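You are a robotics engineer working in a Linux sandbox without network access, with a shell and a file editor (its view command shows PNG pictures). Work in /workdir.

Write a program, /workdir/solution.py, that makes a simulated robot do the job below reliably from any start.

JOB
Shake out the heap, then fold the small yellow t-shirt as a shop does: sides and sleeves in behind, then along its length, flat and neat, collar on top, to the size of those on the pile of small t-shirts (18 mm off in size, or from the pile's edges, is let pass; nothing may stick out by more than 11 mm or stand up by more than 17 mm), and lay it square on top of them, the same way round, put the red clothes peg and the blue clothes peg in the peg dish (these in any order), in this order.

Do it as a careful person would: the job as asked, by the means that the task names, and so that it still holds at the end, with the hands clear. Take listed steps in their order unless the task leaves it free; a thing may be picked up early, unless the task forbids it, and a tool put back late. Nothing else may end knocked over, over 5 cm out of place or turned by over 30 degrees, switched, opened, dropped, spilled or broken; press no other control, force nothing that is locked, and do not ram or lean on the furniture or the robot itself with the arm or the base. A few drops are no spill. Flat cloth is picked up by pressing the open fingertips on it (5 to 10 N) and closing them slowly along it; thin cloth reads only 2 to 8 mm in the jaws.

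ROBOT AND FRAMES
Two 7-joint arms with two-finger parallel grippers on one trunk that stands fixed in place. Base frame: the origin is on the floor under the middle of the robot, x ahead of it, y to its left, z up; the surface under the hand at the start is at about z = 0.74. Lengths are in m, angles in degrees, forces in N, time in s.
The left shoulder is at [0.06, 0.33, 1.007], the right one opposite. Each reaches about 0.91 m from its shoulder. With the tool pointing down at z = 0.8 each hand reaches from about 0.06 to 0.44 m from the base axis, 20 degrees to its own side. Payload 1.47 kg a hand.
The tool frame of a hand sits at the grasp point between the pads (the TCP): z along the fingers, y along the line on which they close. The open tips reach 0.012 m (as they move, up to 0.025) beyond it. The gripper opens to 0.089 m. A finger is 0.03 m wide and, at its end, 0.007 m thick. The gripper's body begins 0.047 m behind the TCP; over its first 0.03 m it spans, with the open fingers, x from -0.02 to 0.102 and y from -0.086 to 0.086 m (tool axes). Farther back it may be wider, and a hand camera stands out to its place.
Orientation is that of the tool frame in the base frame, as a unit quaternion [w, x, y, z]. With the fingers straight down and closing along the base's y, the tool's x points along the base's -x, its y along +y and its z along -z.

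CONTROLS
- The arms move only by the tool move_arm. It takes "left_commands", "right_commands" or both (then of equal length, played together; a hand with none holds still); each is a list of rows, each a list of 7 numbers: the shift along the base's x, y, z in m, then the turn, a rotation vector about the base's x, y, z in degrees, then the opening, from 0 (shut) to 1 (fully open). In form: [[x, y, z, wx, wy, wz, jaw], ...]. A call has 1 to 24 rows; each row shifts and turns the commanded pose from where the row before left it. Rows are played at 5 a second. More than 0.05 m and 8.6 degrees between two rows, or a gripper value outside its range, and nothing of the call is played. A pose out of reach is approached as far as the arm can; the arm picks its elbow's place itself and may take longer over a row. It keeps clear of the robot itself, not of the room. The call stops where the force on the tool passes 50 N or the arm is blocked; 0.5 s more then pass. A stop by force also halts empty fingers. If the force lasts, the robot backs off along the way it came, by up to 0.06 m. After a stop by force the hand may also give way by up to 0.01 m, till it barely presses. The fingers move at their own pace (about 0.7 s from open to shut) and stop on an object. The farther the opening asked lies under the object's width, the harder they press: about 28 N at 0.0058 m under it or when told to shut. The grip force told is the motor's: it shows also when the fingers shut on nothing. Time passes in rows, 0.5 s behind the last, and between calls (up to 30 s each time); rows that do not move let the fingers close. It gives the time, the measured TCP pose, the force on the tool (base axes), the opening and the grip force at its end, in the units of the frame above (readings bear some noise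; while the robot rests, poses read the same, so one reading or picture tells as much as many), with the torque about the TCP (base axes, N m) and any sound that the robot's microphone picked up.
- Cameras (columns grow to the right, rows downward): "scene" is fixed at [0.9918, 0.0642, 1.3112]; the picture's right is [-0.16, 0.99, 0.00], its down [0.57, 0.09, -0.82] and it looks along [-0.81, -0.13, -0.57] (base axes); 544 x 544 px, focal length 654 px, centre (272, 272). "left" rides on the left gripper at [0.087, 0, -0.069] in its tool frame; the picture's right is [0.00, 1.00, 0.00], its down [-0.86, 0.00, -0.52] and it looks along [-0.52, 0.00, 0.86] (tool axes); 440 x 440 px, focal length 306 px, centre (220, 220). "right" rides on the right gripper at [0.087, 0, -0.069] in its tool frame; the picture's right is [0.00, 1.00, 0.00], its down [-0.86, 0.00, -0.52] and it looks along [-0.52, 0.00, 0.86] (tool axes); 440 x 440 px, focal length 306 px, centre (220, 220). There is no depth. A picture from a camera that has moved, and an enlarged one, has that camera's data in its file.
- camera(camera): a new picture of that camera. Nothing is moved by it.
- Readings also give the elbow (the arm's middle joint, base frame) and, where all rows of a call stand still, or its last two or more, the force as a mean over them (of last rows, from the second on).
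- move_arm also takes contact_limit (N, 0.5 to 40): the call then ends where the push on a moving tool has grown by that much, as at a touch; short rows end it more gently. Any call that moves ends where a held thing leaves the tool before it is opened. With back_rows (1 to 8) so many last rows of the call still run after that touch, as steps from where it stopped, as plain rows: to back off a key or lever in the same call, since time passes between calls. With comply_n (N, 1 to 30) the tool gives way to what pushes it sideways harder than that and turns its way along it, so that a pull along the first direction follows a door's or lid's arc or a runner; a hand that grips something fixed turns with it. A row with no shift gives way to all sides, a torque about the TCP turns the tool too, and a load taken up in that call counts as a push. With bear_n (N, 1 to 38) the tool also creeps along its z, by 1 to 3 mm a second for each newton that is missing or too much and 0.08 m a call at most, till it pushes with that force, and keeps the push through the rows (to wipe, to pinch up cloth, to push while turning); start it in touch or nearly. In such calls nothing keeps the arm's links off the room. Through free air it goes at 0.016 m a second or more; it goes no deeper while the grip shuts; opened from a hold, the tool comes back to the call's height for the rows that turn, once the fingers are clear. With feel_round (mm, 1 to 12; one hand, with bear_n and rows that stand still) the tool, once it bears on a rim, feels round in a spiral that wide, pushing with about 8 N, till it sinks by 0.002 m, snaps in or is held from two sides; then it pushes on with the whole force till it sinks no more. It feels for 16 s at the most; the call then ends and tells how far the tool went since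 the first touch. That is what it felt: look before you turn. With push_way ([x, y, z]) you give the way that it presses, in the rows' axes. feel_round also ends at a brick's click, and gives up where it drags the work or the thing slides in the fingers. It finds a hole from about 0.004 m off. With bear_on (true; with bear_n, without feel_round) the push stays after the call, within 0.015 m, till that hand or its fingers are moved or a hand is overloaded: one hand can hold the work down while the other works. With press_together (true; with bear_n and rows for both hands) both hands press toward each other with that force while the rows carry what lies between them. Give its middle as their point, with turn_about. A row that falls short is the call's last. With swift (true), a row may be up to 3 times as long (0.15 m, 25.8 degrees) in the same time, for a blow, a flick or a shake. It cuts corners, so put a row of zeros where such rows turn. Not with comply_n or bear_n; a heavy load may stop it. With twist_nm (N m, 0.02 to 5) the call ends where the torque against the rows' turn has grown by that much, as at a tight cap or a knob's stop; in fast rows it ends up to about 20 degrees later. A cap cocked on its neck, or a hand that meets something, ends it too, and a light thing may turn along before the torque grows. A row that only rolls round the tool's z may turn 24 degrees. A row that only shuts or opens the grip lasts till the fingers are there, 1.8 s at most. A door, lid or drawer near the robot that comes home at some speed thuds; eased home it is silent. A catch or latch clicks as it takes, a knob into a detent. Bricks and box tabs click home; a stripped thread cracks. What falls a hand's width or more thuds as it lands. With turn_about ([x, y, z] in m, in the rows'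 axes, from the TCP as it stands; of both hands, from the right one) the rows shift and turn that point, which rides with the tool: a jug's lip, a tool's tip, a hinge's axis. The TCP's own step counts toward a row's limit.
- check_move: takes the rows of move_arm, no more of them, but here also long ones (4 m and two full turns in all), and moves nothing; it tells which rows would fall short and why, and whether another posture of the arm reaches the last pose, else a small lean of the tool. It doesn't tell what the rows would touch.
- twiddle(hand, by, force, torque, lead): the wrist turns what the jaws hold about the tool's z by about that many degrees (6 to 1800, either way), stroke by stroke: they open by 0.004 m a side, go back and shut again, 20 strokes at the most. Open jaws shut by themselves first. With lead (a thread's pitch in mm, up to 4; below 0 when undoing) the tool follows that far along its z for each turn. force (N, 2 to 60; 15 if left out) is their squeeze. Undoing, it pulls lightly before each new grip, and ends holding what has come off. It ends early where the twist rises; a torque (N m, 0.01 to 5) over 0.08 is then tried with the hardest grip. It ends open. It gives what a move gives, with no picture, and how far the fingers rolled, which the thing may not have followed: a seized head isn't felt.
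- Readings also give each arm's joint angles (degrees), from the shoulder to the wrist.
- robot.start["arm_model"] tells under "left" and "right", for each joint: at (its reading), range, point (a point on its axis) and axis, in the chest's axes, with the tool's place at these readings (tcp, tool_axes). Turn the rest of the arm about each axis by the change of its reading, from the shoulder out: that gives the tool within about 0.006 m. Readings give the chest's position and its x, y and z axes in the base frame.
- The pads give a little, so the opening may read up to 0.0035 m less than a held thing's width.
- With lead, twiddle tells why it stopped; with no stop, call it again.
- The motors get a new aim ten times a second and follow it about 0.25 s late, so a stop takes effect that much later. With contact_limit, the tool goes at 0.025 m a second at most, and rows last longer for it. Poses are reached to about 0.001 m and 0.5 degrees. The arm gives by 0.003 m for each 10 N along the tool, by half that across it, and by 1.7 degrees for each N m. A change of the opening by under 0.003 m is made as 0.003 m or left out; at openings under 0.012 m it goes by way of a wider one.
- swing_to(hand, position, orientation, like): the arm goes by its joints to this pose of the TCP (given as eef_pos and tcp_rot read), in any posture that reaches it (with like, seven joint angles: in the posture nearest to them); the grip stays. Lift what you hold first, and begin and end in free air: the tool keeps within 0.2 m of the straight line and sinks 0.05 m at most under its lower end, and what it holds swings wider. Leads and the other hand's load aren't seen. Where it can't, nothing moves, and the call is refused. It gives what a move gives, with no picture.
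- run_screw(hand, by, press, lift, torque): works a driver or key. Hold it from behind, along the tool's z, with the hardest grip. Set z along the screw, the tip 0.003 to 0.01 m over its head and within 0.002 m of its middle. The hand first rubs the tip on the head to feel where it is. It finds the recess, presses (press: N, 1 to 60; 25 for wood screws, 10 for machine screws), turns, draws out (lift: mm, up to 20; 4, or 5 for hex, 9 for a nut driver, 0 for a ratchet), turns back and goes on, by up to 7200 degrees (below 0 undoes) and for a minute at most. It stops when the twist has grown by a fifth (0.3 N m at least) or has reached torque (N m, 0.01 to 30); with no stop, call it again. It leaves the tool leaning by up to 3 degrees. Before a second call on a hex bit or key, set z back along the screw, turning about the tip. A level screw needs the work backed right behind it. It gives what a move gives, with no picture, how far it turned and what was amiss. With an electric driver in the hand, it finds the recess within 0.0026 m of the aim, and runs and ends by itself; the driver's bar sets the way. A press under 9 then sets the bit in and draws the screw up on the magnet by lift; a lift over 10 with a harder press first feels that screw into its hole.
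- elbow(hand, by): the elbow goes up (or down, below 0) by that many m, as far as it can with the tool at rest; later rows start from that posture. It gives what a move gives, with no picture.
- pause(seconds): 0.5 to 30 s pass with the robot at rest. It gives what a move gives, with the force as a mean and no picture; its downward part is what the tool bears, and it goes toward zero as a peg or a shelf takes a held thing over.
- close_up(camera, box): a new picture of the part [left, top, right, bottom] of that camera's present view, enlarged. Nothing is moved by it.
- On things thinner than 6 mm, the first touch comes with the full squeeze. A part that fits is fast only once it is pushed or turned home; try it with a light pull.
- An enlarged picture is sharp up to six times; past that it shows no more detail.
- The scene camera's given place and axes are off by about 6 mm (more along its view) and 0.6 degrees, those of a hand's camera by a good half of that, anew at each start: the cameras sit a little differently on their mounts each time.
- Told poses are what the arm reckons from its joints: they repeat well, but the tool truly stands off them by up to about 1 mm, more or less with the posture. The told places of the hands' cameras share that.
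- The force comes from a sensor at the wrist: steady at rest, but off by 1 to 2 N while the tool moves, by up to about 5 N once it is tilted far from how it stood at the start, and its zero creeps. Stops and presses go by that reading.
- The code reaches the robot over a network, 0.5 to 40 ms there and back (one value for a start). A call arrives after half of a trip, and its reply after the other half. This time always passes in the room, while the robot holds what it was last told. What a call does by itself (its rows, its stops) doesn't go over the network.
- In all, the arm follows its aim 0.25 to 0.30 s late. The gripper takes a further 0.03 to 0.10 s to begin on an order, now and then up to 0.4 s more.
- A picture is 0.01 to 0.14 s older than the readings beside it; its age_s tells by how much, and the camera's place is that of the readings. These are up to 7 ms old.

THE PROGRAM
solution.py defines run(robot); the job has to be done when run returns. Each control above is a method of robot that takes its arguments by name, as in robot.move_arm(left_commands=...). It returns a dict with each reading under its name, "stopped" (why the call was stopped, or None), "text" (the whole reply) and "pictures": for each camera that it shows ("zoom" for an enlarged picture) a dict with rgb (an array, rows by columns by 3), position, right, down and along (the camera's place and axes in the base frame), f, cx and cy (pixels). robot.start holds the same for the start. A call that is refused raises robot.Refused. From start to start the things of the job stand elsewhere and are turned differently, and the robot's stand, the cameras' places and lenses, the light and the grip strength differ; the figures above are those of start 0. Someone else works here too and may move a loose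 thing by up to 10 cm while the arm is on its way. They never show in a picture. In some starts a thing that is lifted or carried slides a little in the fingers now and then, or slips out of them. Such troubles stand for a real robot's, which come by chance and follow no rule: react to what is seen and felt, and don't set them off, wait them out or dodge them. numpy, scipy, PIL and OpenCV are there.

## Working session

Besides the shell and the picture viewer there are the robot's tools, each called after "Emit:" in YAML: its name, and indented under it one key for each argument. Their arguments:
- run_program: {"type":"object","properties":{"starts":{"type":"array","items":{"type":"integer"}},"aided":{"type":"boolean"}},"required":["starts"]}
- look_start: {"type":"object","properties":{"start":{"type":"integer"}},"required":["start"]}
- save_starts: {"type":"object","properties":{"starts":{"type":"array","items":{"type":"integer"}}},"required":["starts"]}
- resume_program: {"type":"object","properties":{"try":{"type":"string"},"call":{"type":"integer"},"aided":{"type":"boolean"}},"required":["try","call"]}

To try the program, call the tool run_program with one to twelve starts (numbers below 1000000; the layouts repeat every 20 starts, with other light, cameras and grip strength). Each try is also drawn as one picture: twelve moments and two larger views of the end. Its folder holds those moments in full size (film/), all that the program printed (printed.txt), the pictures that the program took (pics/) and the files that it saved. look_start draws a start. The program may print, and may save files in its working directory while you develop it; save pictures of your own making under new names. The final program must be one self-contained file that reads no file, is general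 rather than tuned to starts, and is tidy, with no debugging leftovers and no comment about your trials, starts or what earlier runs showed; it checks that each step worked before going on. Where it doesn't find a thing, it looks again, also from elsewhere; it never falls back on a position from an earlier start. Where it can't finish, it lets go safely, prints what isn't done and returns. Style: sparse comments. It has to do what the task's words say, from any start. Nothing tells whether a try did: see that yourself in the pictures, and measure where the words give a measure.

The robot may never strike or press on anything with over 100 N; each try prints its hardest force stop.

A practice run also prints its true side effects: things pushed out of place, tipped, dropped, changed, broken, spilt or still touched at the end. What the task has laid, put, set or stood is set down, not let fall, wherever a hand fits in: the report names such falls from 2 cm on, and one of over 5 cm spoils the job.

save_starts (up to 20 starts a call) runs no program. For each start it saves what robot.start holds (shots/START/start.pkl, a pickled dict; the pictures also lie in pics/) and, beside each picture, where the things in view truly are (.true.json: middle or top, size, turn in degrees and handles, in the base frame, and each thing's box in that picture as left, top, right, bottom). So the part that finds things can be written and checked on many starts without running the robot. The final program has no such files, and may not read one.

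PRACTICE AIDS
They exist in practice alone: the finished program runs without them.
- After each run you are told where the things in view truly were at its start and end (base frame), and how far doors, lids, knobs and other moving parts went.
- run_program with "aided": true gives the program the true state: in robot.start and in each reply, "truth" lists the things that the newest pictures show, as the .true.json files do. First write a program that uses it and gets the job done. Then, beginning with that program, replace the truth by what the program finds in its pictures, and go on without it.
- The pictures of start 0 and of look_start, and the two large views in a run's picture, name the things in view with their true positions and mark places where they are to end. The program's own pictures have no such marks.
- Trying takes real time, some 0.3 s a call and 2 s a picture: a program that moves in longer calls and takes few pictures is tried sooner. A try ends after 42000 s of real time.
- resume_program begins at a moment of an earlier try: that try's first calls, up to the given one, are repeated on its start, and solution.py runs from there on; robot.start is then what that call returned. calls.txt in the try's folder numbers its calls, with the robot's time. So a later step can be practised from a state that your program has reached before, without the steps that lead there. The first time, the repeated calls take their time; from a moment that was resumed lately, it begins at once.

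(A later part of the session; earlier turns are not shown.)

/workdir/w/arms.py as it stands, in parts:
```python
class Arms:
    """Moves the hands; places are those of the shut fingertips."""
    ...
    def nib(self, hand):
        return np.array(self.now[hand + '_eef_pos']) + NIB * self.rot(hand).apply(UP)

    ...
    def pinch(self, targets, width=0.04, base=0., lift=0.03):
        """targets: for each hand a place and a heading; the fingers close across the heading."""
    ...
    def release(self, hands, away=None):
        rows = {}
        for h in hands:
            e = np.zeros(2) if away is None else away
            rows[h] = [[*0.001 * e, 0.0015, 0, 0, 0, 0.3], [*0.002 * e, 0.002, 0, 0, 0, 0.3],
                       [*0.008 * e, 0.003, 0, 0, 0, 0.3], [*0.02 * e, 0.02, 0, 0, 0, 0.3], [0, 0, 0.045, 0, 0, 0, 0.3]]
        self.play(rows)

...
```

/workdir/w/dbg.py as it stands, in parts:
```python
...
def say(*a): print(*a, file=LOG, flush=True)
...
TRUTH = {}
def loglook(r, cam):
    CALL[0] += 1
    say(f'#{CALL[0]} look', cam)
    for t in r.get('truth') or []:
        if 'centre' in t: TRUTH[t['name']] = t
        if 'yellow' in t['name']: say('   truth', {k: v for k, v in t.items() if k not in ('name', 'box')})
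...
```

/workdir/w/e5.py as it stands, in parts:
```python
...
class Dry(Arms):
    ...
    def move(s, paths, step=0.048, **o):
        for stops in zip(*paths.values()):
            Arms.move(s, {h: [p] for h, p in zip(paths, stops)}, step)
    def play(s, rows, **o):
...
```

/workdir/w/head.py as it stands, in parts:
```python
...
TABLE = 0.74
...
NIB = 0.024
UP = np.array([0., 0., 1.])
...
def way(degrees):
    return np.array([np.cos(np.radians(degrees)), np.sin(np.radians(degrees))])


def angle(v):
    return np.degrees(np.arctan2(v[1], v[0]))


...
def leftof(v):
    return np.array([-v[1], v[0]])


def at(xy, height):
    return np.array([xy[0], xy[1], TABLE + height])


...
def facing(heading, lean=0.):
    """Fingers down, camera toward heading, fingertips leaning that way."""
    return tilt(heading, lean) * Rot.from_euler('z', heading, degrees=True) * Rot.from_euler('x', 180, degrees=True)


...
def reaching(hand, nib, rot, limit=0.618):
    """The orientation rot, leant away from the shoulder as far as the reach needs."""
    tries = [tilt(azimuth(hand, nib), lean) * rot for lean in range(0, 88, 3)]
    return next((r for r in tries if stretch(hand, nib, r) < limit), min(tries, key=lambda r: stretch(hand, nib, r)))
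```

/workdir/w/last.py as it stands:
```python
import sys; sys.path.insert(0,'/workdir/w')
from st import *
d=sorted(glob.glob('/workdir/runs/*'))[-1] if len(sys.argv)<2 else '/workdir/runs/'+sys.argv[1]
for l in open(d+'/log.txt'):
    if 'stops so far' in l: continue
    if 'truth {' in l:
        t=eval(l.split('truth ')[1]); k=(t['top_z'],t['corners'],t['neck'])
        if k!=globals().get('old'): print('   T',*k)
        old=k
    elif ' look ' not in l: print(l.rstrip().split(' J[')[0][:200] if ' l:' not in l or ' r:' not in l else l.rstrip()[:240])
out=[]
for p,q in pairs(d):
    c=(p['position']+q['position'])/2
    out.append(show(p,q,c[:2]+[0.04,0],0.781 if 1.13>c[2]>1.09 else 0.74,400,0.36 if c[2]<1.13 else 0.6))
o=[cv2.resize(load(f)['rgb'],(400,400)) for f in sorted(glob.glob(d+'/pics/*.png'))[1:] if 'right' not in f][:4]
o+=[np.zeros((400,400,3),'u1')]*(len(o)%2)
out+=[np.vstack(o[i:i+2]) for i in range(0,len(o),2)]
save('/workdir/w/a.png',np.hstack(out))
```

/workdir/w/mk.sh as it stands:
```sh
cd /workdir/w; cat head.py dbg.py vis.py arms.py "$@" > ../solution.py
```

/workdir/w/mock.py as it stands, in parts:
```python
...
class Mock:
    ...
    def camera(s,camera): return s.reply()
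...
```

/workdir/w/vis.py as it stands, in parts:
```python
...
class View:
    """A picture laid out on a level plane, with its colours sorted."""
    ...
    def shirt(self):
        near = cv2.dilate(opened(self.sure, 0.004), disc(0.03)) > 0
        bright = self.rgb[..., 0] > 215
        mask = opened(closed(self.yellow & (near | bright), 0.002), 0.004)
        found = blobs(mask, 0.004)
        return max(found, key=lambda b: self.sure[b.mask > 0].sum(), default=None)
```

```bash
cd /workdir; cat w/e6.py w/e7.py w/e8.py w/e9.py
```

```text
WIG = 0.0012
class X:
    def __init__(s, robot):
        s.robot = robot; s.a = Arms(robot); loglook(robot.start, 'start'); say('clock', time.time())
        s.pc = np.array([0.421, -0.639]); s.pu = way(-10); s.pv = leftof(s.pu)
    def look(s, cam='right'):
        r = s.robot.camera(camera=cam); loglook(r, cam); return r['pictures'][cam]
    def stereo(s, c, z=0.):
        R = facing(0, 31.3); cam = R.apply([0.087, 0, -0.069 - NIB])
        s.a.move({'right': [(at(c + [-0.03, -0.06], 0.33 + z) - cam, R, 1.)]}, 0.11); p = s.look()
        s.a.move({'right': [(at(c + [-0.03, 0.06], 0.33 + z) - cam, R, 1.)]}, 0.11); s.look()
        s.blob = View(p, TABLE + 0.012 + z).shirt()
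    def box(s, u):
        v = leftof(u); A, B = s.blob.points @ u, s.blob.points @ v
        ma, mb = A.mean(), B.mean()
        a = np.percentile(A[abs(B - mb) < 0.04], [0.5, 99.5]); b = np.percentile(B[abs(A - ma) < 0.04], [0.5, 99.5])
        say('box', a, b, np.diff(a), np.diff(b)); return a, b
    def go(s, stops, step=0.03):
        s.a.move({'right': [(p, reaching('right', p, facing(h))) for p, h in stops]}, step)
    def pull(s, u, gap):
        a = s.a; v = leftof(u); A, B = s.box(u)
        f = (A[0] + 0.012) * u + B.mean() * v
        a.pinch({'right': (f, angle(u) - 90)}, lift=0.006)
        goal = s.pc + (0.215 + gap) * s.pv - 0.10 * s.pu; h = angle(s.pu) - 90
        s.go([(at(goal + 0.06 * s.pu, 0.015), h), (at(goal, 0.012), h)])
        a.release(['right'], -s.pu)
        s.stereo(goal + 0.1 * s.pu)
    def sidedrag(s):
        a = s.a; u, v = s.pu, s.pv; A, B = s.box(u)
        f = A.mean() * u + (B[0] + 0.012) * v; h = angle(u)
        a.pinch({'right': (f, h)}, lift=0.015)
        goal = s.pc - (0.1075 - 0.03) * v
        s.go([(at(f + 0.01 * v, 0.10), h), (at(f - 0.07 * v, 0.10), h)]); s.look('scene')
        s.go([(at(goal + 0.03 * v, 0.075), h), (at(goal, 0.055), h)])
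        a.release(['right'], -v)
        s.stereo(s.pc, 0.04); s.look('scene')

def run(robot):
    x = X(robot); a = x.a
    if robot.start['time_s'] < 1:
        a.swing('right', np.array([0.45, -0.4, 1.24]), facing(0, 33)); x.look()
        t = TRUTH.get('small folded green t-shirt', dict(centre=[0.5, -0.55], yaw=-90)); c = np.array(t['centre'][:2]); u = way(wrap(t['yaw'] + 90, 180)); v = leftof(u)
        R = facing(angle(u) - 90)
        a.swing('right', at(c + 0.13 * v, 0.2), R)
        a.move({'right': [(at(c + 0.135 * v, 0.012), R, 0.5)]})
        for i in range(5): a.move({'right': [(at(c + (0.125 - 0.008 * i) * v, 0.012), R)]}, contact_limit=12)
        a.move({'right': [(at(c + 0.14 * v, 0.012), R), (at(c + 0.14 * v, 0.2), R)]})
        x.stereo(c, 0.04); say(TRUTH.get('small folded green t-shirt'), t); say('clock', time.time())
        return
    a.move({'left': [(np.array([0.55, 0.13, 1.0]), facing(-20), 1.)]})
    x.stereo(np.array([0.63, -0.21]))
    x.pull(way(3), 0.04)
    x.sidedrag()
    say('clock', time.time())
WIG = 0.0012
class X:
    def __init__(s, robot):
        s.robot = robot; s.a = Arms(robot); loglook(robot.start, 'start'); say('clock', time.time())
        s.pc = np.array([0.421, -0.639]); s.pu = way(-10); s.pv = leftof(s.pu)
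    def look(s, cam='right'):
        r = s.robot.camera(camera=cam); loglook(r, cam); return r['pictures'][cam]
    def stereo(s, c, z=0.):
        R = facing(0, 31.3); cam = R.apply([0.087, 0, -0.069 - NIB])
        s.a.move({'right': [(at(c + [-0.03, -0.06], 0.33 + z) - cam, R, 1.)]}, 0.11); p = s.look()
        s.a.move({'right': [(at(c + [-0.03, 0.06], 0.33 + z) - cam, R, 1.)]}, 0.11); s.look()
        s.blob = View(p, TABLE + 0.012 + z).shirt()
    def box(s, u):
        v = leftof(u); A, B = s.blob.points @ u, s.blob.points @ v
        ma, mb = A.mean(), B.mean()
        a = np.percentile(A[abs(B - mb) < 0.04], [0.5, 99.5]); b = np.percentile(B[abs(A - ma) < 0.04], [0.5, 99.5])
        say('box', a, b, np.diff(a), np.diff(b)); return a, b
    def go(s, stops, step=0.03):
        s.a.move({'right': [(p, reaching('right', p, facing(h))) for p, h in stops]}, step)
    def pull(s, u, gap):
        a = s.a; v = leftof(u); A, B = s.box(u)
        f = (A[0] + 0.012) * u + B.mean() * v
        a.pinch({'right': (f, angle(u) - 90)}, lift=0.006)
        goal = s.pc + (0.215 + gap) * s.pv - 0.10 * s.pu; h = angle(s.pu) - 90
        s.go([(at(goal + 0.06 * s.pu, 0.015), h), (at(goal, 0.012), h)])
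        a.release(['right'], -s.pu)
        s.stereo(goal + 0.1 * s.pu)
    def sidedrag(s):
        a = s.a; u, v = s.pu, s.pv; A, B = s.box(u)
        f = A.mean() * u + (B[0] + 0.012) * v; h = angle(u)
        a.pinch({'right': (f, h)}, lift=0.015)
        goal = s.pc - (0.1075 - 0.03) * v
        s.go([(at(f + 0.01 * v, 0.10), h), (at(f - 0.07 * v, 0.10), h)]); s.look('scene')
        s.go([(at(goal + 0.03 * v, 0.075), h), (at(goal, 0.055), h)])
        a.release(['right'], -v)
        s.stereo(s.pc, 0.04); s.look('scene')

    def flip(s, u):
        a = s.a; v = leftof(u); A, B = s.box(u)
        f = (A.mean() + 0.005) * u + (B[1] - 0.012) * v; h = angle(u)
        a.pinch({'right': (f, h)}, lift=0.015)
        s.go([(at(f - 0.03 * v, 0.08), h), (at(f - 0.11 * v, 0.17), h), (at(f - 0.19 * v, 0.23), h), (at(f - 0.2 * v, 0.28), h)], 0.04); s.look('scene'); s.look('left')
        u, v = s.pu, s.pv; h = angle(u)
        P = lambda y, z: (at(s.pc + 0.005 * u + y * v, 0.041 + z), h)
        s.go([P(0.125, 0.24)], 0.045)
        s.go([P(0.115, 0.205), P(0.07, 0.165), P(-0.02, 0.09), P(-0.08, 0.022)], 0.035)
        a.release(['right'], -v)
        s.stereo(s.pc - 0.02 * u, 0.04)

def run(robot):
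    x = X(robot); a = x.a
    a.move({'left': [(np.array([0.58, 0.13, 0.98]), facing(-85, 35), 1.)]})
    x.blob = View(robot.start['pictures']['right'], 0.76).shirt()
    x.flip(way(3))
    say(TRUTH.get('small folded green t-shirt'))
WIG = 0.0012
class X:
    def __init__(s, robot):
        s.robot = robot; s.a = Arms(robot); loglook(robot.start, 'start'); say('clock', time.time())
        s.pc = np.array([0.421, -0.639]); s.pu = way(-10); s.pv = leftof(s.pu)
    def look(s, cam='right'):
        r = s.robot.camera(camera=cam); loglook(r, cam); return r['pictures'][cam]
    def stereo(s, c, z=0.):
        R = facing(0, 31.3); cam = R.apply([0.087, 0, -0.069 - NIB])
        s.a.move({'right': [(at(c + [-0.03, -0.06], 0.33 + z) - cam, R, 1.)]}, 0.11); p = s.look()
        s.a.move({'right': [(at(c + [-0.03, 0.06], 0.33 + z) - cam, R, 1.)]}, 0.11); s.look()
        s.blob = View(p, TABLE + 0.012 + z).shirt()
    def box(s, u):
        v = leftof(u); A, B = s.blob.points @ u, s.blob.points @ v
        ma, mb = A.mean(), B.mean()
        a = np.percentile(A[abs(B - mb) < 0.04], [0.5, 99.5]); b = np.percentile(B[abs(A - ma) < 0.04], [0.5, 99.5])
        say('box', a, b, np.diff(a), np.diff(b)); return a, b
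    def go(s, stops, step=0.03):
        s.a.move({'right': [(p, reaching('right', p, facing(h))) for p, h in stops]}, step)
    def pose(s, p, u, roll):
        R = tilt(angle(u), roll) * facing(angle(u) - 90)
        return p, reaching('right', p, R)
    def scoop(s, e, u, roll=35, w=0.05, deep=0.022):
        a = s.a; r = np.radians(roll); R = tilt(angle(u), roll) * facing(angle(u) - 90)
        Z = lambda w: (w / 2 + 0.007) * np.sin(r) + 0.001
        N = lambda w, d=deep: at(e + d * u, Z(w))
        a.move({'right': [(N(w, 0.012) + 0.08 * UP, R, w / FULL)]}, 0.1)
        a.move({'right': [(N(w, 0.012) + 0.02 * UP, R), (N(w, 0.012) + 0.004 * UP, R), (N(w, 0.012), R)]})
        a.move({'right': [(N(w), R)] + [(N(k), R, k / FULL) for k in np.linspace(w, 0.01, 5)[1:]] + [(N(0.01), R, 0.)] * 3})
    def over(s, u):
        a = s.a; v = leftof(u); A, B = s.box(u)
        e = np.array([0.503, -0.214])
        s.scoop(e, u); s.look('scene')
        pu = s.pu; P = lambda x, z, roll: s.pose(at(s.pc + x * pu, z), pu, roll)
        a.move({'right': [s.pose(at(e + 0.022 * u, 0.02), u, 35), s.pose(at([0.585, -0.4], 0.02), u, 35), P(0.165, 0.02, 35)]}, 0.04)
        s.look('left')
        a.move({'right': [P(0.175, 0.08, 30), P(0.15, 0.13, 25), P(0.07, 0.15, 20), P(-0.05, 0.15, 20)]}, 0.035); s.look('left')
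        a.move({'right': [P(-0.08, 0.115, 25), P(-0.1, 0.075, 35), P(-0.102, 0.055, 35)]}, 0.025)
        a.move({'right': [(*P(-0.104, 0.058, 35), 0.2), (*P(-0.108, 0.06, 35), 0.45), P(-0.14, 0.075, 35), P(-0.14, 0.16, 30)]})
        s.stereo(s.pc - 0.02 * pu, 0.04)
    def hang(s, u):
        a = s.a; v = leftof(u)
        e = np.array([0.503, -0.214])
        s.scoop(e, u)
        Q = lambda x, z, roll: s.pose(at(e + x * u, z), u, roll)
        a.move({'right': [Q(0.03, 0.06, 35), Q(0.08, 0.16, 20), Q(0.16, 0.25, 5), Q(0.19, 0.33, 0)]}, 0.04); s.look('scene')
        pu = s.pu; far = s.pc + 0.135 * pu
        def P(x, z, roll): p = at(s.pc + x * pu, z); return p, reaching('right', p, tilt(angle(pu), roll) * facing(angle(pu) + 90))
        a.move({'right': [(at((e + 0.19 * u + far) / 2, 0.33), facing(0)), P(0.135, 0.32, 0)]}, 0.04); s.look('left')
        a.move({'right': [P(0.13, 0.285, 0), P(0.10, 0.255, 5), P(0.03, 0.215, 15), P(-0.05, 0.15, 25), P(-0.095, 0.085, 35), P(-0.102, 0.055, 35)]}, 0.03)
        a.move({'right': [(*P(-0.104, 0.058, 35), 0.2), (*P(-0.108, 0.06, 35), 0.45), P(-0.14, 0.075, 35), P(-0.14, 0.16, 30)]})
        s.stereo(s.pc - 0.02 * pu, 0.04)

def run(robot):
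    x = X(robot); a = x.a
    a.move({'left': [(np.array([0.56, 0.08, 0.95]), facing(-85, 75), 1.)]})
    x.blob = View(robot.start['pictures']['right'], 0.76).shirt()
    x.hang(way(3))
    say(TRUTH.get('small folded green t-shirt'))
WIG = 0.0012
class X:
    def __init__(s, robot):
        s.robot = robot; s.a = Arms(robot); loglook(robot.start, 'start'); say('clock', time.time())
        s.pc = np.array([0.421, -0.639]); s.pu = way(-10); s.pv = leftof(s.pu)
    def look(s, cam='right'):
        r = s.robot.camera(camera=cam); loglook(r, cam); return r['pictures'][cam]
    def stereo(s, c, z=0.):
        R = facing(0, 31.3); cam = R.apply([0.087, 0, -0.069 - NIB])
        s.a.move({'right': [(at(c + [-0.03, -0.06], 0.33 + z) - cam, R, 1.)]}, 0.11); p = s.look()
        s.a.move({'right': [(at(c + [-0.03, 0.06], 0.33 + z) - cam, R, 1.)]}, 0.11); p = s.look()
        s.blob = View(p, TABLE + 0.016 + z).shirt()
    def box(s, u):
        v = leftof(u); A, B = s.blob.points @ u, s.blob.points @ v
        ma, mb = A.mean(), B.mean()
        a = np.percentile(A[abs(B - mb) < 0.04], [0.5, 99.5]); b = np.percentile(B[abs(A - ma) < 0.04], [0.5, 99.5])
        say('box', a, b, np.diff(a), np.diff(b)); return a, b
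    def go(s, stops, step=0.03):
        s.a.move({'right': [(p, reaching('right', p, facing(h))) for p, h in stops]}, step)
    def scoop(s, e, n, heading, roll=35, w=0.05, deep=0.026):
        a = s.a; r = np.radians(roll); R = tilt(angle(n), roll) * facing(heading)
        Z = lambda w: (w / 2 + 0.007) * np.sin(r) + 0.001
        N = lambda w, d=deep: at(e + d * n, Z(w))
        a.move({'right': [(N(w, 0.008) + 0.07 * UP, R, w / FULL)]}, 0.1)
        a.move({'right': [(N(w, 0.008) + 0.02 * UP, R), (N(w, 0.008) + 0.004 * UP, R), (N(w, 0.008), R), (N(w), R)]})
        t = np.r_[leftof(n), 0] * 0.0012
        a.move({'right': [(N(k) + t * (-1) ** i, R, j / FULL) for i, (k, j) in enumerate([(0.045, 0.038), (0.036, 0.025), (0.026, 0.012), (0.016, 0), (0.011, 0), (0.01, 0), (0.01, 0), (0.012, 0)])]})
    def pull(s, u, gap):
        a = s.a; v = leftof(u); A, B = s.box(u)
        f = (A[0] + 0.012) * u + B.mean() * v
        a.pinch({'right': (f, angle(u) - 90)}, lift=0.006)
        goal = s.pc + (0.215 + gap) * s.pv - 0.10 * s.pu; h = angle(s.pu) - 90
        s.go([(at(goal + 0.06 * s.pu, 0.015), h), (at(goal, 0.012), h)])
        a.release(['right'], -s.pu)
        s.stereo(goal + 0.1 * s.pu + [0, 0.04])
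    def turn(s, u):
        a = s.a; v = leftof(u); h = angle(u); A, B = s.box(u)
        e = A.mean() * u + B[1] * v
        s.scoop(e, -v, h); s.look('scene')
        def P(y, z, roll): p = at(e - y * v, z); return p, reaching('right', p, tilt(angle(-v), roll) * facing(h))
        a.move({'right': [P(0.035, 0.06, 30), P(0.09, 0.125, 20), P(0.2, 0.175, 0)]}, 0.035); s.look('scene'); s.look('left')
        u, v = s.pu, s.pv; h = angle(u); e = s.pc + 0.1075 * v
        a.move({'right': [P(0.04, 0.19, -10), P(0.12, 0.165, -20)]}, 0.035); s.look('left')
        a.move({'right': [P(0.17, 0.11, -30), P(0.187, 0.07, -35), P(0.19, 0.055, -35)]}, 0.03)
        a.move({'right': [(*P(0.192, 0.058, -35), 0.2), (*P(0.195, 0.06, -35), 0.45), P(0.225, 0.075, -35), P(0.225, 0.16, -25)]})
        s.stereo(s.pc - 0.02 * u, 0.04)

def run(robot):
    x = X(robot); a = x.a
    a.move({'left': [(np.array([0.56, 0.2, 1.0]), facing(-85, 60), 1.)]})
    x.blob = View(robot.start['pictures']['right'], 0.76).shirt()
    x.pull(way(3), 0.04)
    x.turn(way(-1))
    say(TRUTH.get('small folded green t-shirt'))
```

```bash
cd /workdir; python3 -c "
import cv2,numpy as np
ims=[cv2.imread(f'w/t_{r}.png') for r in ('009','012','013','014')]
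W=max(i.shape[1] for i in ims)
ims=[cv2.resize(np.pad(i,((0,0),(0,W-i.shape[1]),(0,0))),None,fx=0.6,fy=0.6) for i in ims]
cv2.imwrite('w/b.png',np.vstack([np.hstack(ims[:2]),np.hstack(ims[2:])]))
print(W)
"
```

```text
1600
```

View /workdir/w/b.png

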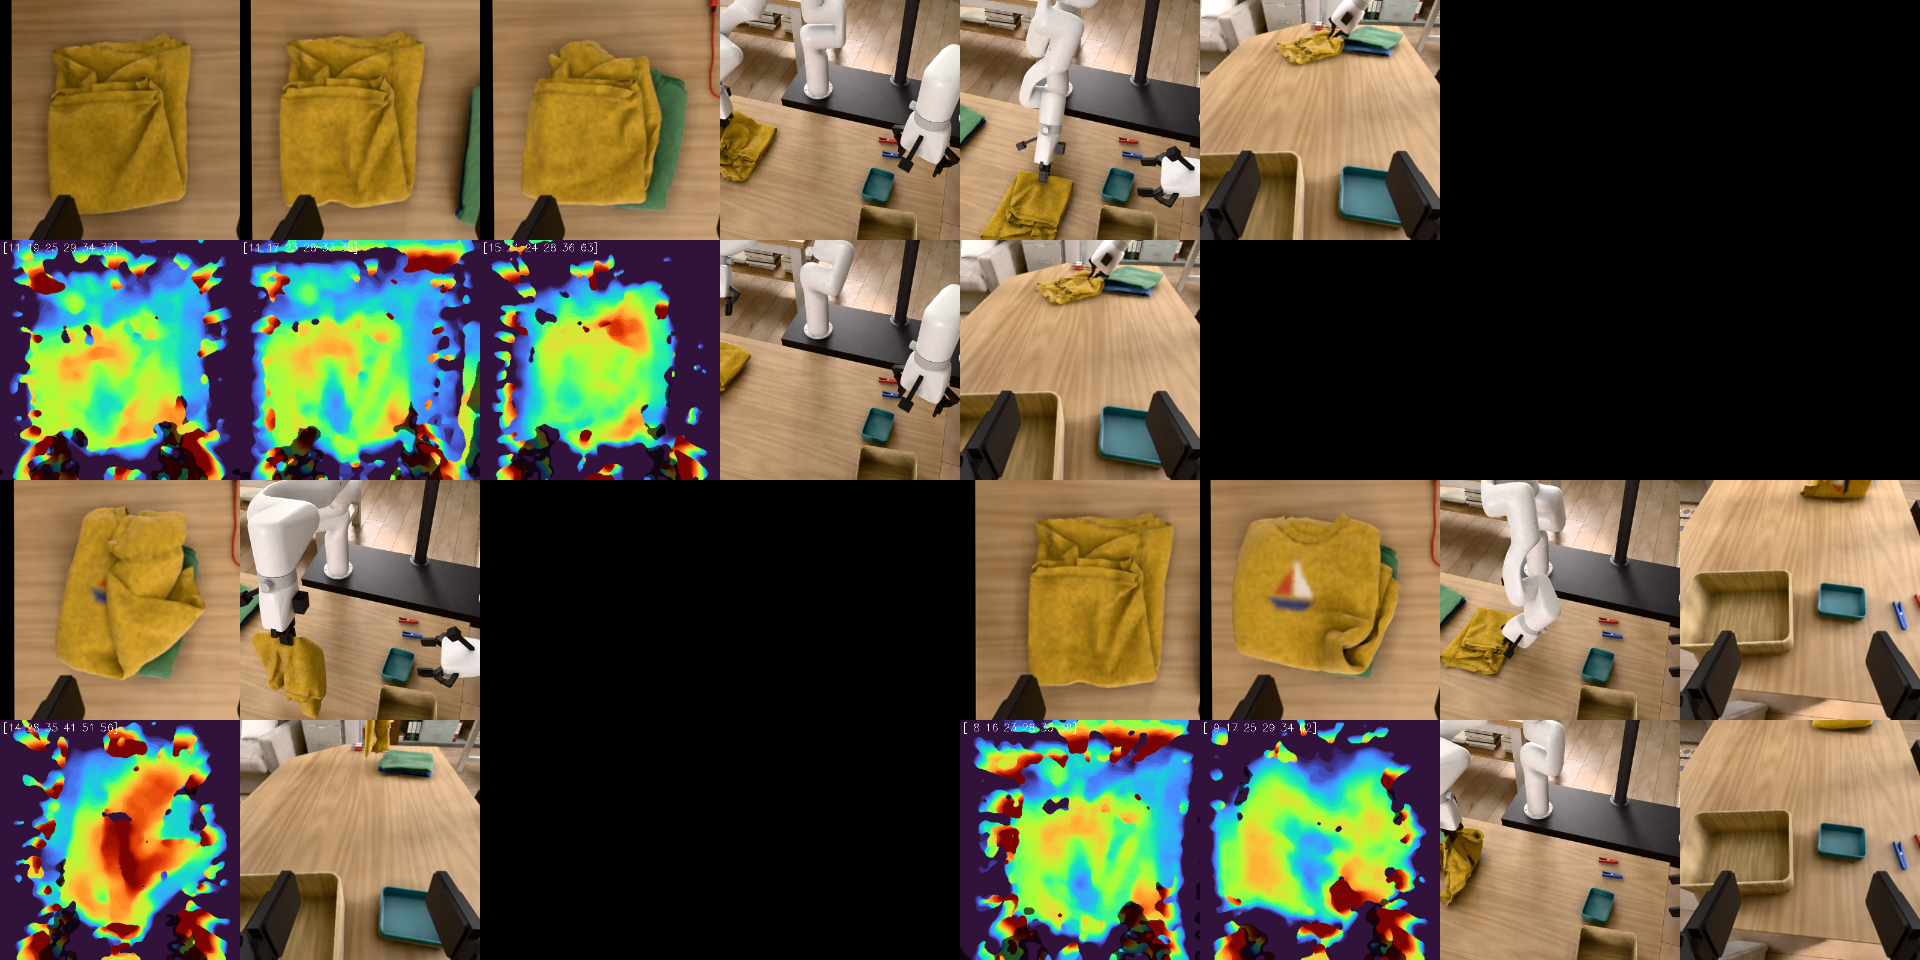

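```bash
cd /workdir; cat w/mock.py w/mock2.py; cat > w/e11.py <<'EOF'
WIG = 0.0012
class X:
    def __init__(s, robot):
        s.robot = robot; s.a = Arms(robot); loglook(robot.start, 'start'); say('clock', time.time())
        s.pc = np.array([0.421, -0.639]); s.pu = way(-10); s.pv = leftof(s.pu)
    def look(s, cam='right'):
        r = s.robot.camera(camera=cam); loglook(r, cam); return r['pictures'][cam]
    def stereo(s, c, z=0.):
        R = facing(0, 31.3); cam = R.apply([0.087, 0, -0.069 - NIB])
        s.a.move({'right': [(at(c + [-0.03, -0.06], 0.33 + z) - cam, R, 1.)]}, 0.11); p = s.look()
        s.a.move({'right': [(at(c + [-0.03, 0.06], 0.33 + z) - cam, R, 1.)]}, 0.11); p = s.look()
        s.blob = View(p, TABLE + 0.016 + z).shirt()
    def box(s, u):
        v = leftof(u); A, B = s.blob.points @ u, s.blob.points @ v
        ma, mb = A.mean(), B.mean()
        a = np.percentile(A[abs(B - mb) < 0.04], [0.5, 99.5]); b = np.percentile(B[abs(A - ma) < 0.04], [0.5, 99.5])
        say('box', a, b, np.diff(a), np.diff(b)); return a, b
    def go(s, stops, step=0.03):
        s.a.move({'right': [(p, reaching('right', p, facing(h))) for p, h in stops]}, step)
    def slide(s, c, h, stops, force=4):
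        a = s.a
        a.move({'right': [(at(c, 0.10), facing(h), 1.)]}, 0.1)
        a.move({'right': [(at(c, 0.06), facing(h)), (at(c, 0.036), facing(h))]})
        a.play({'right': [[0, 0, 0, 0, 0, 0, 1]] * 5}, bear_n=force)
        for part in stops:
            z = a.nib('right')[2] - TABLE
            a.move({'right': [(at(p, z), facing(t)) for p, t in part]}, 0.04, bear_n=force); s.look('left')
        a.move({'right': [(a.nib('right') + 0.02 * UP,), (a.nib('right') + 0.1 * UP,)]})
    def over(s, H=0.09):
        a = s.a; pu, pv = s.pu, s.pv; A, B = s.box(pu); h = angle(pu) - 90
        f = (A[0] + 0.012) * pu + B.mean() * pv
        a.pinch({'right': (f, h)}, 0.04, lift=0.015)
        Q = lambda x, z: (at(s.pc + x * pu, z), h)
        s.go([(at(f + 0.005 * pu, 0.05), h), (at(f + 0.008 * pu, H), h), Q(0.06, H), Q(-0.02, H)], 0.04); s.look('left')
        s.go([Q(-0.085, H - 0.005), Q(-0.1, 0.056)], 0.04)
        a.release(['right'], -pu)
        s.stereo(s.pc - 0.02 * pu, 0.04)

def run(robot):
    x = X(robot); a = x.a
    a.move({'left': [(np.array([0.56, 0.03, 1.05]), facing(-90, 72), 1.)]})
    c = np.array([0.60, -0.21]); goal = x.pc + (0.122 + 0.035 + 0.097) * x.pu
    x.slide(c, 3, [[(c + [0.04, -0.04], -50)], [(np.array([0.71, -0.36]), -10), (goal + 0.02 * x.pu + 0.04 * x.pv, -10), (goal, -10)]])
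    x.stereo(goal - [0.02, 0])
    x.over()
    say(TRUTH.get('small folded green t-shirt'))
EOF
sh w/mk.sh e11.py; timeout 120 python3 w/mock2.py; cut -c1-200 /tmp/log.txt
```

```text
import sys, pickle, json, numpy as np
sys.path.insert(0,'/workdir/w')
from kin import Kin
from scipy.spatial.transform import Rotation as Rot
class Refused(Exception): pass
class Mock:
    Refused=Refused
    def __init__(s,i):
        s.start=pickle.load(open(f'/workdir/shots/{i}/start.pkl','rb'))
        s.start['truth']=json.load(open(f'/workdir/shots/{i}/pics/000_right.true.json'))['things']
        s.k={h:Kin(s.start['arm_model'][h]) for h in ('left','right')}
        s.q={h:s.k[h].at.copy() for h in s.k}; s.t=0; s.w={h:0.089 for h in s.k}
    def reply(s,text=''):
        r=dict(s.start); r['text']=text; r['time_s']=s.t
        for h in s.k:
            p,R,Pt,_=s.k[h].fk(s.q[h])
            r[h+'_eef_pos']=list(p); r[h+'_tcp_rot']=list(np.roll(Rot.from_matrix(R).as_quat(),1))
            r[h+'_joint angles']=list(np.degrees(s.q[h])); r[h+'_elbow']=list(Pt[3]); r[h+'_width']=round(s.w[h],4)
        return r
    def gap(s):
        L={}
        for h in s.k:
            p,R,Pt,_=s.k[h].fk(s.q[h]); z=R[:,2]
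            ch=[p-0.05*z,p-0.247*z,Pt[5],Pt[3]]
            L[h]=np.vstack([np.linspace(a,b,8) for a,b in zip(ch,ch[1:])]+[p+R@[0.087,0,-0.069]])
        return np.linalg.norm(L['left'][:,None]-L['right'][None],axis=2).min()
    def move_arm(s,left_commands=None,right_commands=None,swift=False,**kw):
        text=''
        if left_commands and right_commands: assert len(left_commands)==len(right_commands)
        for h,rows in (('left',left_commands),('right',right_commands)):
            if not rows: continue
            assert 1<=len(rows)<=24; n=len(rows)
            p,R,_,_=s.k[h].fk(s.q[h])
            for i,r in enumerate(rows):
                m=3 if swift else 1
                assert np.linalg.norm(r[:3])<=0.05*m and np.linalg.norm(r[3:6])<=8.6*m and 0<=r[6]<=1,r
                p=p+r[:3]; R=Rot.from_rotvec(r[3:6],degrees=True).as_matrix()@R
                s.q[h],e=s.k[h].ik(p,R,s.q[h]); s.w[h]=max(0.004,r[6]*0.089)
                if e>0.004: text+=f'{h} short row {i} {e:.3f}; '
        s.t+=0.2*n+0.5
        if s.gap()<0.17: text+=f'gap {s.gap():.3f}'
        return s.reply(text)
    def swing_to(s,hand,position,orientation,like=None):
        q,e=s.k[hand].ik(np.array(position),Rot.from_quat(np.roll(orientation,-1)).as_matrix(),np.radians(like),200)
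        s.q[hand]=q; s.t+=3
        return s.reply(f'swing err {e:.4f}' if e>0.002 else '')
    def camera(s,camera): return s.reply()
    def close_up(s,camera,box): r=s.reply(); r['pictures']={'zoom':r['pictures'][camera]}; return r
    def check_move(s,**k): return {'text':'ok'}
    def pause(s,seconds): s.t+=seconds; return s.reply()
if __name__=='__main__':
    import os; os.chdir('/tmp'); sys.path.insert(0,'/workdir')
    import solution
    solution.run(Mock(int(sys.argv[1])))
import sys,os; sys.path.insert(0,'/workdir/w'); sys.path.insert(0,'/workdir')
from mock import *
from util import load
os.chdir('/tmp')
import solution
m=Mock(2); m.q={'left':np.radians([-5,-45,23,140,42,43,-38]),'right':np.radians([14,-40,-4,115,-8,72,10])}; m.t=143
m.start['pictures']['right']=load('/workdir/runs/008_start2/pics/'+(sys.argv[1] if len(sys.argv)>1 else '098')+'_right.png')
m.start=m.reply(); solution.run(m)
#1 look start
   truth {'centre': [0.437, -0.296, 0.776], 'corners': [[0.551, -0.357, 0.742], [0.413, -0.201, 0.747], [0.329, -0.227, 0.75], [0.456, -0.409, 0.749]], 'top_z': 0.872, 'own_corners': [[0.354, -0.287, 
clock 1798502566.2836728
#2 [145.1s/0] run l:[0.56  0.053 1.057] F[0. 0. 0.] w0.089 J[  14   11   -8  111   79   76 -120] 
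#3 [146.6s/0] slide r:[ 0.6   -0.21   0.864] F[0. 0. 0.] w0.089 J[ 17  22  -5 106   2  52   8] 
#4 [147.5s/0] slide r:[ 0.6  -0.21  0.8 ] F[0. 0. 0.] w0.089 J[ 17  28  -5 108   3  44   7] 
#5 [149.0s/0] slide r:[ 0.6  -0.21  0.8 ] F[0. 0. 0.] w0.089 J[ 17  28  -5 108   3  44   7] 
#6 [150.9s/0] slide r:[ 0.64 -0.25  0.8 ] F[0. 0. 0.] w0.089 J[ 21  34 -15  99  11  48  51] 
#7 look left
   truth {'centre': [0.437, -0.296, 0.776], 'corners': [[0.551, -0.357, 0.742], [0.413, -0.201, 0.747], [0.329, -0.227, 0.75], [0.456, -0.409, 0.749]], 'top_z': 0.872, 'own_corners': [[0.354, -0.287, 
#8 [154.4s/0] slide r:[ 0.671 -0.683  0.8  ] F[0. 0. 0.] w0.089 J[-26  62  -9  50   9  69 -23] 
#9 look left
   truth {'centre': [0.437, -0.296, 0.776], 'corners': [[0.551, -0.357, 0.742], [0.413, -0.201, 0.747], [0.329, -0.227, 0.75], [0.456, -0.409, 0.749]], 'top_z': 0.872, 'own_corners': [[0.354, -0.287, 
#10 [155.5s/0] slide r:[ 0.671 -0.683  0.9  ] F[0. 0. 0.] w0.089 J[-27  61  -9  35   8  84 -22] 
#11 [156.4s/0] stereo r:[ 0.583 -0.743  0.966] F[0. 0. 0.] w0.089 J[-45  23   2  95  31  42 -63] 
#12 look right
   truth {'centre': [0.437, -0.296, 0.776], 'corners': [[0.551, -0.357, 0.742], [0.413, -0.201, 0.747], [0.329, -0.227, 0.75], [0.456, -0.409, 0.749]], 'top_z': 0.872, 'own_corners': [[0.354, -0.287, 
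#13 [157.3s/0] stereo r:[ 0.583 -0.623  0.966] F[0. 0. 0.] w0.089 J[-37  10   4 115  31  32 -56] 
#14 look right
   truth {'centre': [0.437, -0.296, 0.776], 'corners': [[0.551, -0.357, 0.742], [0.413, -0.201, 0.747], [0.329, -0.227, 0.75], [0.456, -0.409, 0.749]], 'top_z': 0.872, 'own_corners': [[0.354, -0.287, 
box [0.517 0.795] [-0.204  0.013] [0.278] [0.217]
#15 [159.0s/0] over.pinch r:[ 0.504 -0.186  0.836] F[0. 0. 0.] w0.04 J[ -5  11  23 128  -7  42 123] 
#16 [160.1s/0] over.pinch r:[ 0.504 -0.186  0.766] F[0. 0. 0.] w0.04 J[ -3  21  20 129 -13  32 128] 
#17 [162.6s/0] over.pinch r:[ 0.504 -0.186  0.78 ] F[0. 0. 0.] w0.004 J[ -4  19  21 129 -12  34 127] 
#18 [166.5s/0] over.go r:[ 0.401 -0.636  0.854] F[0. 0. 0.] w0.004 J[-42   7   0 129   0  44  58] 
#19 look left
   truth {'centre': [0.437, -0.296, 0.776], 'corners': [[0.551, -0.357, 0.742], [0.413, -0.201, 0.747], [0.329, -0.227, 0.75], [0.456, -0.409, 0.749]], 'top_z': 0.872, 'own_corners': [[0.354, -0.287, 
#20 [167.6s/0] over.go r:[ 0.323 -0.622  0.82 ] F[0. 0. 0.] w0.004 J[-45   0  -3 144   0  36  52] 
#21 [169.1s/0] over.release r:[ 0.292 -0.616  0.892] F[0. 0. 0.] w0.0267 J[-47 -14  -4 144  -1  49  50] 
#22 [170.8s/0] over.stereo r:[ 0.333 -0.695  1.006] F[0. 0. 0.] w0.089 J[-19 -19 -42 133  20  47 -72] 
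#23 look right
   truth {'centre': [0.437, -0.296, 0.776], 'corners': [[0.551, -0.357, 0.742], [0.413, -0.201, 0.747], [0.329, -0.227, 0.75], [0.456, -0.409, 0.749]], 'top_z': 0.872, 'own_corners': [[0.354, -0.287, 
#24 [171.7s/0] over.stereo r:[ 0.333 -0.576  1.006] F[0. 0. 0.] w0.089 J[-27 -40 -24 152  11  45 -55] 
#25 look right
   truth {'centre': [0.437, -0.296, 0.776], 'corners': [[0.551, -0.357, 0.742], [0.413, -0.201, 0.747], [0.329, -0.227, 0.75], [0.456, -0.409, 0.749]], 'top_z': 0.872, 'own_corners': [[0.354, -0.287, 
{'name': 'small folded green t-shirt', 'centre': [0.421, -0.639, 0.771], 'size': [0.215, 0.244, 0.021], 'yaw': -100.0, 'tilt': 0, 'foot_top_z': [0.761, 0.781], 'box': [0, 26, 40, 199]}
```

```bash
cd /workdir; sed -i 's/(at(c, 0.06), facing(h)), (at(c, 0.036), facing(h))/(at(c, 0.05), facing(h)), (at(c, 0.022), facing(h)), (at(c, 0.012), facing(h))/' w/e11.py; sh w/mk.sh e11.py; timeout 120 python3 w/mock2.py; grep -c short /tmp/log.txt
```

```text
0
```

Emit:
resume_program:
  try: "008_start2"
  call: 78
  aided: true

```text
start 2: the program ran to its end; ended at 178 s after 24 calls; force stops 0; side effects: none; picture: runs/016_start2/film.png
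truly, at the start (base frame, m): small yellow t-shirt middle [0.437, -0.296, 0.776], its own corners (two of the hem, then the upper outer ends) [[0.354, -0.287, 0.742], [0.445, -0.27, 0.742], [0.455, -0.398, 0.741], [0.38, -0.223, 0.741]], the middle of its top edge [0.533, -0.36, 0.742], 17% lying open; red clothes peg middle [0.264, 0.023, 0.745], turned -83.0 degrees; peg dish top [0.474, 0.031, 0.744], turned -93.0 degrees; blue clothes peg middle [0.327, 0.051, 0.745], turned -86.0 degrees; peg dish middle [0.474, 0.031, 0.754], turned -93.0 degrees; small folded green t-shirt middle [0.421, -0.639, 0.771], turned -100.0 degrees; small folded blue t-shirt middle [0.418, -0.654, 0.75], turned -102.0 degrees; small linen hamper middle [0.7, 0.077, 0.785], turned -84.0 degrees
truly, at the end (base frame, m): small yellow t-shirt middle [0.434, -0.645, 0.792], its own corners (two of the hem, then the upper outer ends) [[0.495, -0.637, 0.797], [0.487, -0.594, 0.798], [0.506, -0.556, 0.798], [0.474, -0.627, 0.792]], the middle of its top edge [0.561, -0.664, 0.75], 29% lying open; red clothes peg middle [0.264, 0.023, 0.745], turned -83.0 degrees; peg dish top [0.474, 0.031, 0.744], turned -93.0 degrees; blue clothes peg middle [0.327, 0.051, 0.745], turned -86.0 degrees; small folded green t-shirt middle [0.418, -0.642, 0.771], turned -102.0 degrees; small folded blue t-shirt middle [0.417, -0.654, 0.75], turned -103.0 degrees; small linen hamper middle [0.695, 0.096, 0.785], turned -83.0 degrees; peg dish middle [0.474, 0.031, 0.754], turned -93.0 degrees; red patch lead middle [0.556, -0.85, 0.743]
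```

```bash
cd /workdir; python3 w/last.py
```

```text
   T 0.781 [[0.765, -0.315, 0.748], [0.757, -0.116, 0.755], [0.508, -0.111, 0.759], [0.532, -0.309, 0.754]] [0.77, -0.222, 0.742]
clock 1798502613.1733935
#2 [146.6s/9] run l:[0.559 0.053 1.057] F[ 1.2 -0.1  0. ] w0.0888
#3 [148.2s/14] slide r:[ 0.602 -0.211  0.867] F[ 0.8 -0.4  1.8] w0.0888
#4 [150.3s/69] slide r:[ 0.597 -0.21   0.773] F[0.5 0.1 0.4] w0.0888
#5 [151.9s/124] slide r:[ 0.597 -0.209  0.765] F[-0.2  0.1  1. ] w0.0888
#6 [153.8s/183] slide r:[ 0.64  -0.25   0.761] F[0.3 0.4 3.1] w0.0888
   T 0.787 [[0.82, -0.261, 0.755], [0.641, -0.116, 0.758], [0.525, -0.274, 0.758], [0.705, -0.423, 0.748]] [0.765, -0.353, 0.742]
#8 [157.4s/313] slide r:[ 0.672 -0.684  0.759] F[0.8 1.1 3.2] w0.0897
   T 0.788 [[0.833, -0.773, 0.748], [0.82, -0.575, 0.755], [0.591, -0.573, 0.759], [0.597, -0.77, 0.755]] [0.836, -0.681, 0.743]
#10 [158.7s/345] slide r:[ 0.672 -0.683  0.857] F[0.  0.3 1.3] w0.0888
#11 [160.1s/349] stereo r:[ 0.58  -0.746  0.966] F[-1.  -0.7  0.8] w0.0888
   T 0.783 [[0.833, -0.773, 0.747], [0.82, -0.575, 0.755], [0.582, -0.575, 0.763], [0.596, -0.77, 0.754]] [0.835, -0.681, 0.743]
#13 [161.9s/357] stereo r:[ 0.585 -0.622  0.965] F[0.1 0.2 0. ] w0.0888
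box [0.672 0.944] [-0.642 -0.43 ] [0.272] [0.212]
#15 [163.9s/364] over.pinch r:[ 0.581 -0.647  0.836] F[-0.2  0.3 -0.1] w0.0399
#16 [165.1s/381] over.pinch r:[ 0.582 -0.647  0.769] F[-0.3 -0.3  3.7] w0.0403
#17 [168.4s/481] over.pinch r:[ 0.581 -0.646  0.781] F[-0.1  0.   0.2] w0.004
#18 [170.7s/545] over.go r:[ 0.402 -0.635  0.854] F[ 0.5 -0.4  0.3] w0.004
   T 0.853 [[0.623, -0.773, 0.746], [0.62, -0.568, 0.756], [0.406, -0.567, 0.837], [0.4, -0.75, 0.801]] [0.631, -0.681, 0.742]
#20 [171.9s/581] over.go r:[ 0.322 -0.622  0.82 ] F[ 0.7 -0.2  0.4] w0.004
#21 [174.2s/623] over.release r:[ 0.292 -0.616  0.891] F[0.2 0.2 0. ] w0.0269
#22 [176.1s/630] over.stereo r:[ 0.333 -0.696  1.006] F[0.1 0.1 0.1] w0.0888
   T 0.824 [[0.561, -0.754, 0.761], [0.568, -0.562, 0.783], [0.319, -0.55, 0.798], [0.33, -0.739, 0.791]] [0.561, -0.664, 0.75]
#24 [177.9s/639] over.stereo r:[ 0.333 -0.576  1.007] F[0.2 0.3 0.2] w0.0888
{'name': 'small folded green t-shirt', 'centre': [0.418, -0.642, 0.771], 'size': [0.215, 0.244, 0.021], 'yaw': -102.0, 'tilt': 0, 'foot_top_z': [0.761, 0.781]}
```

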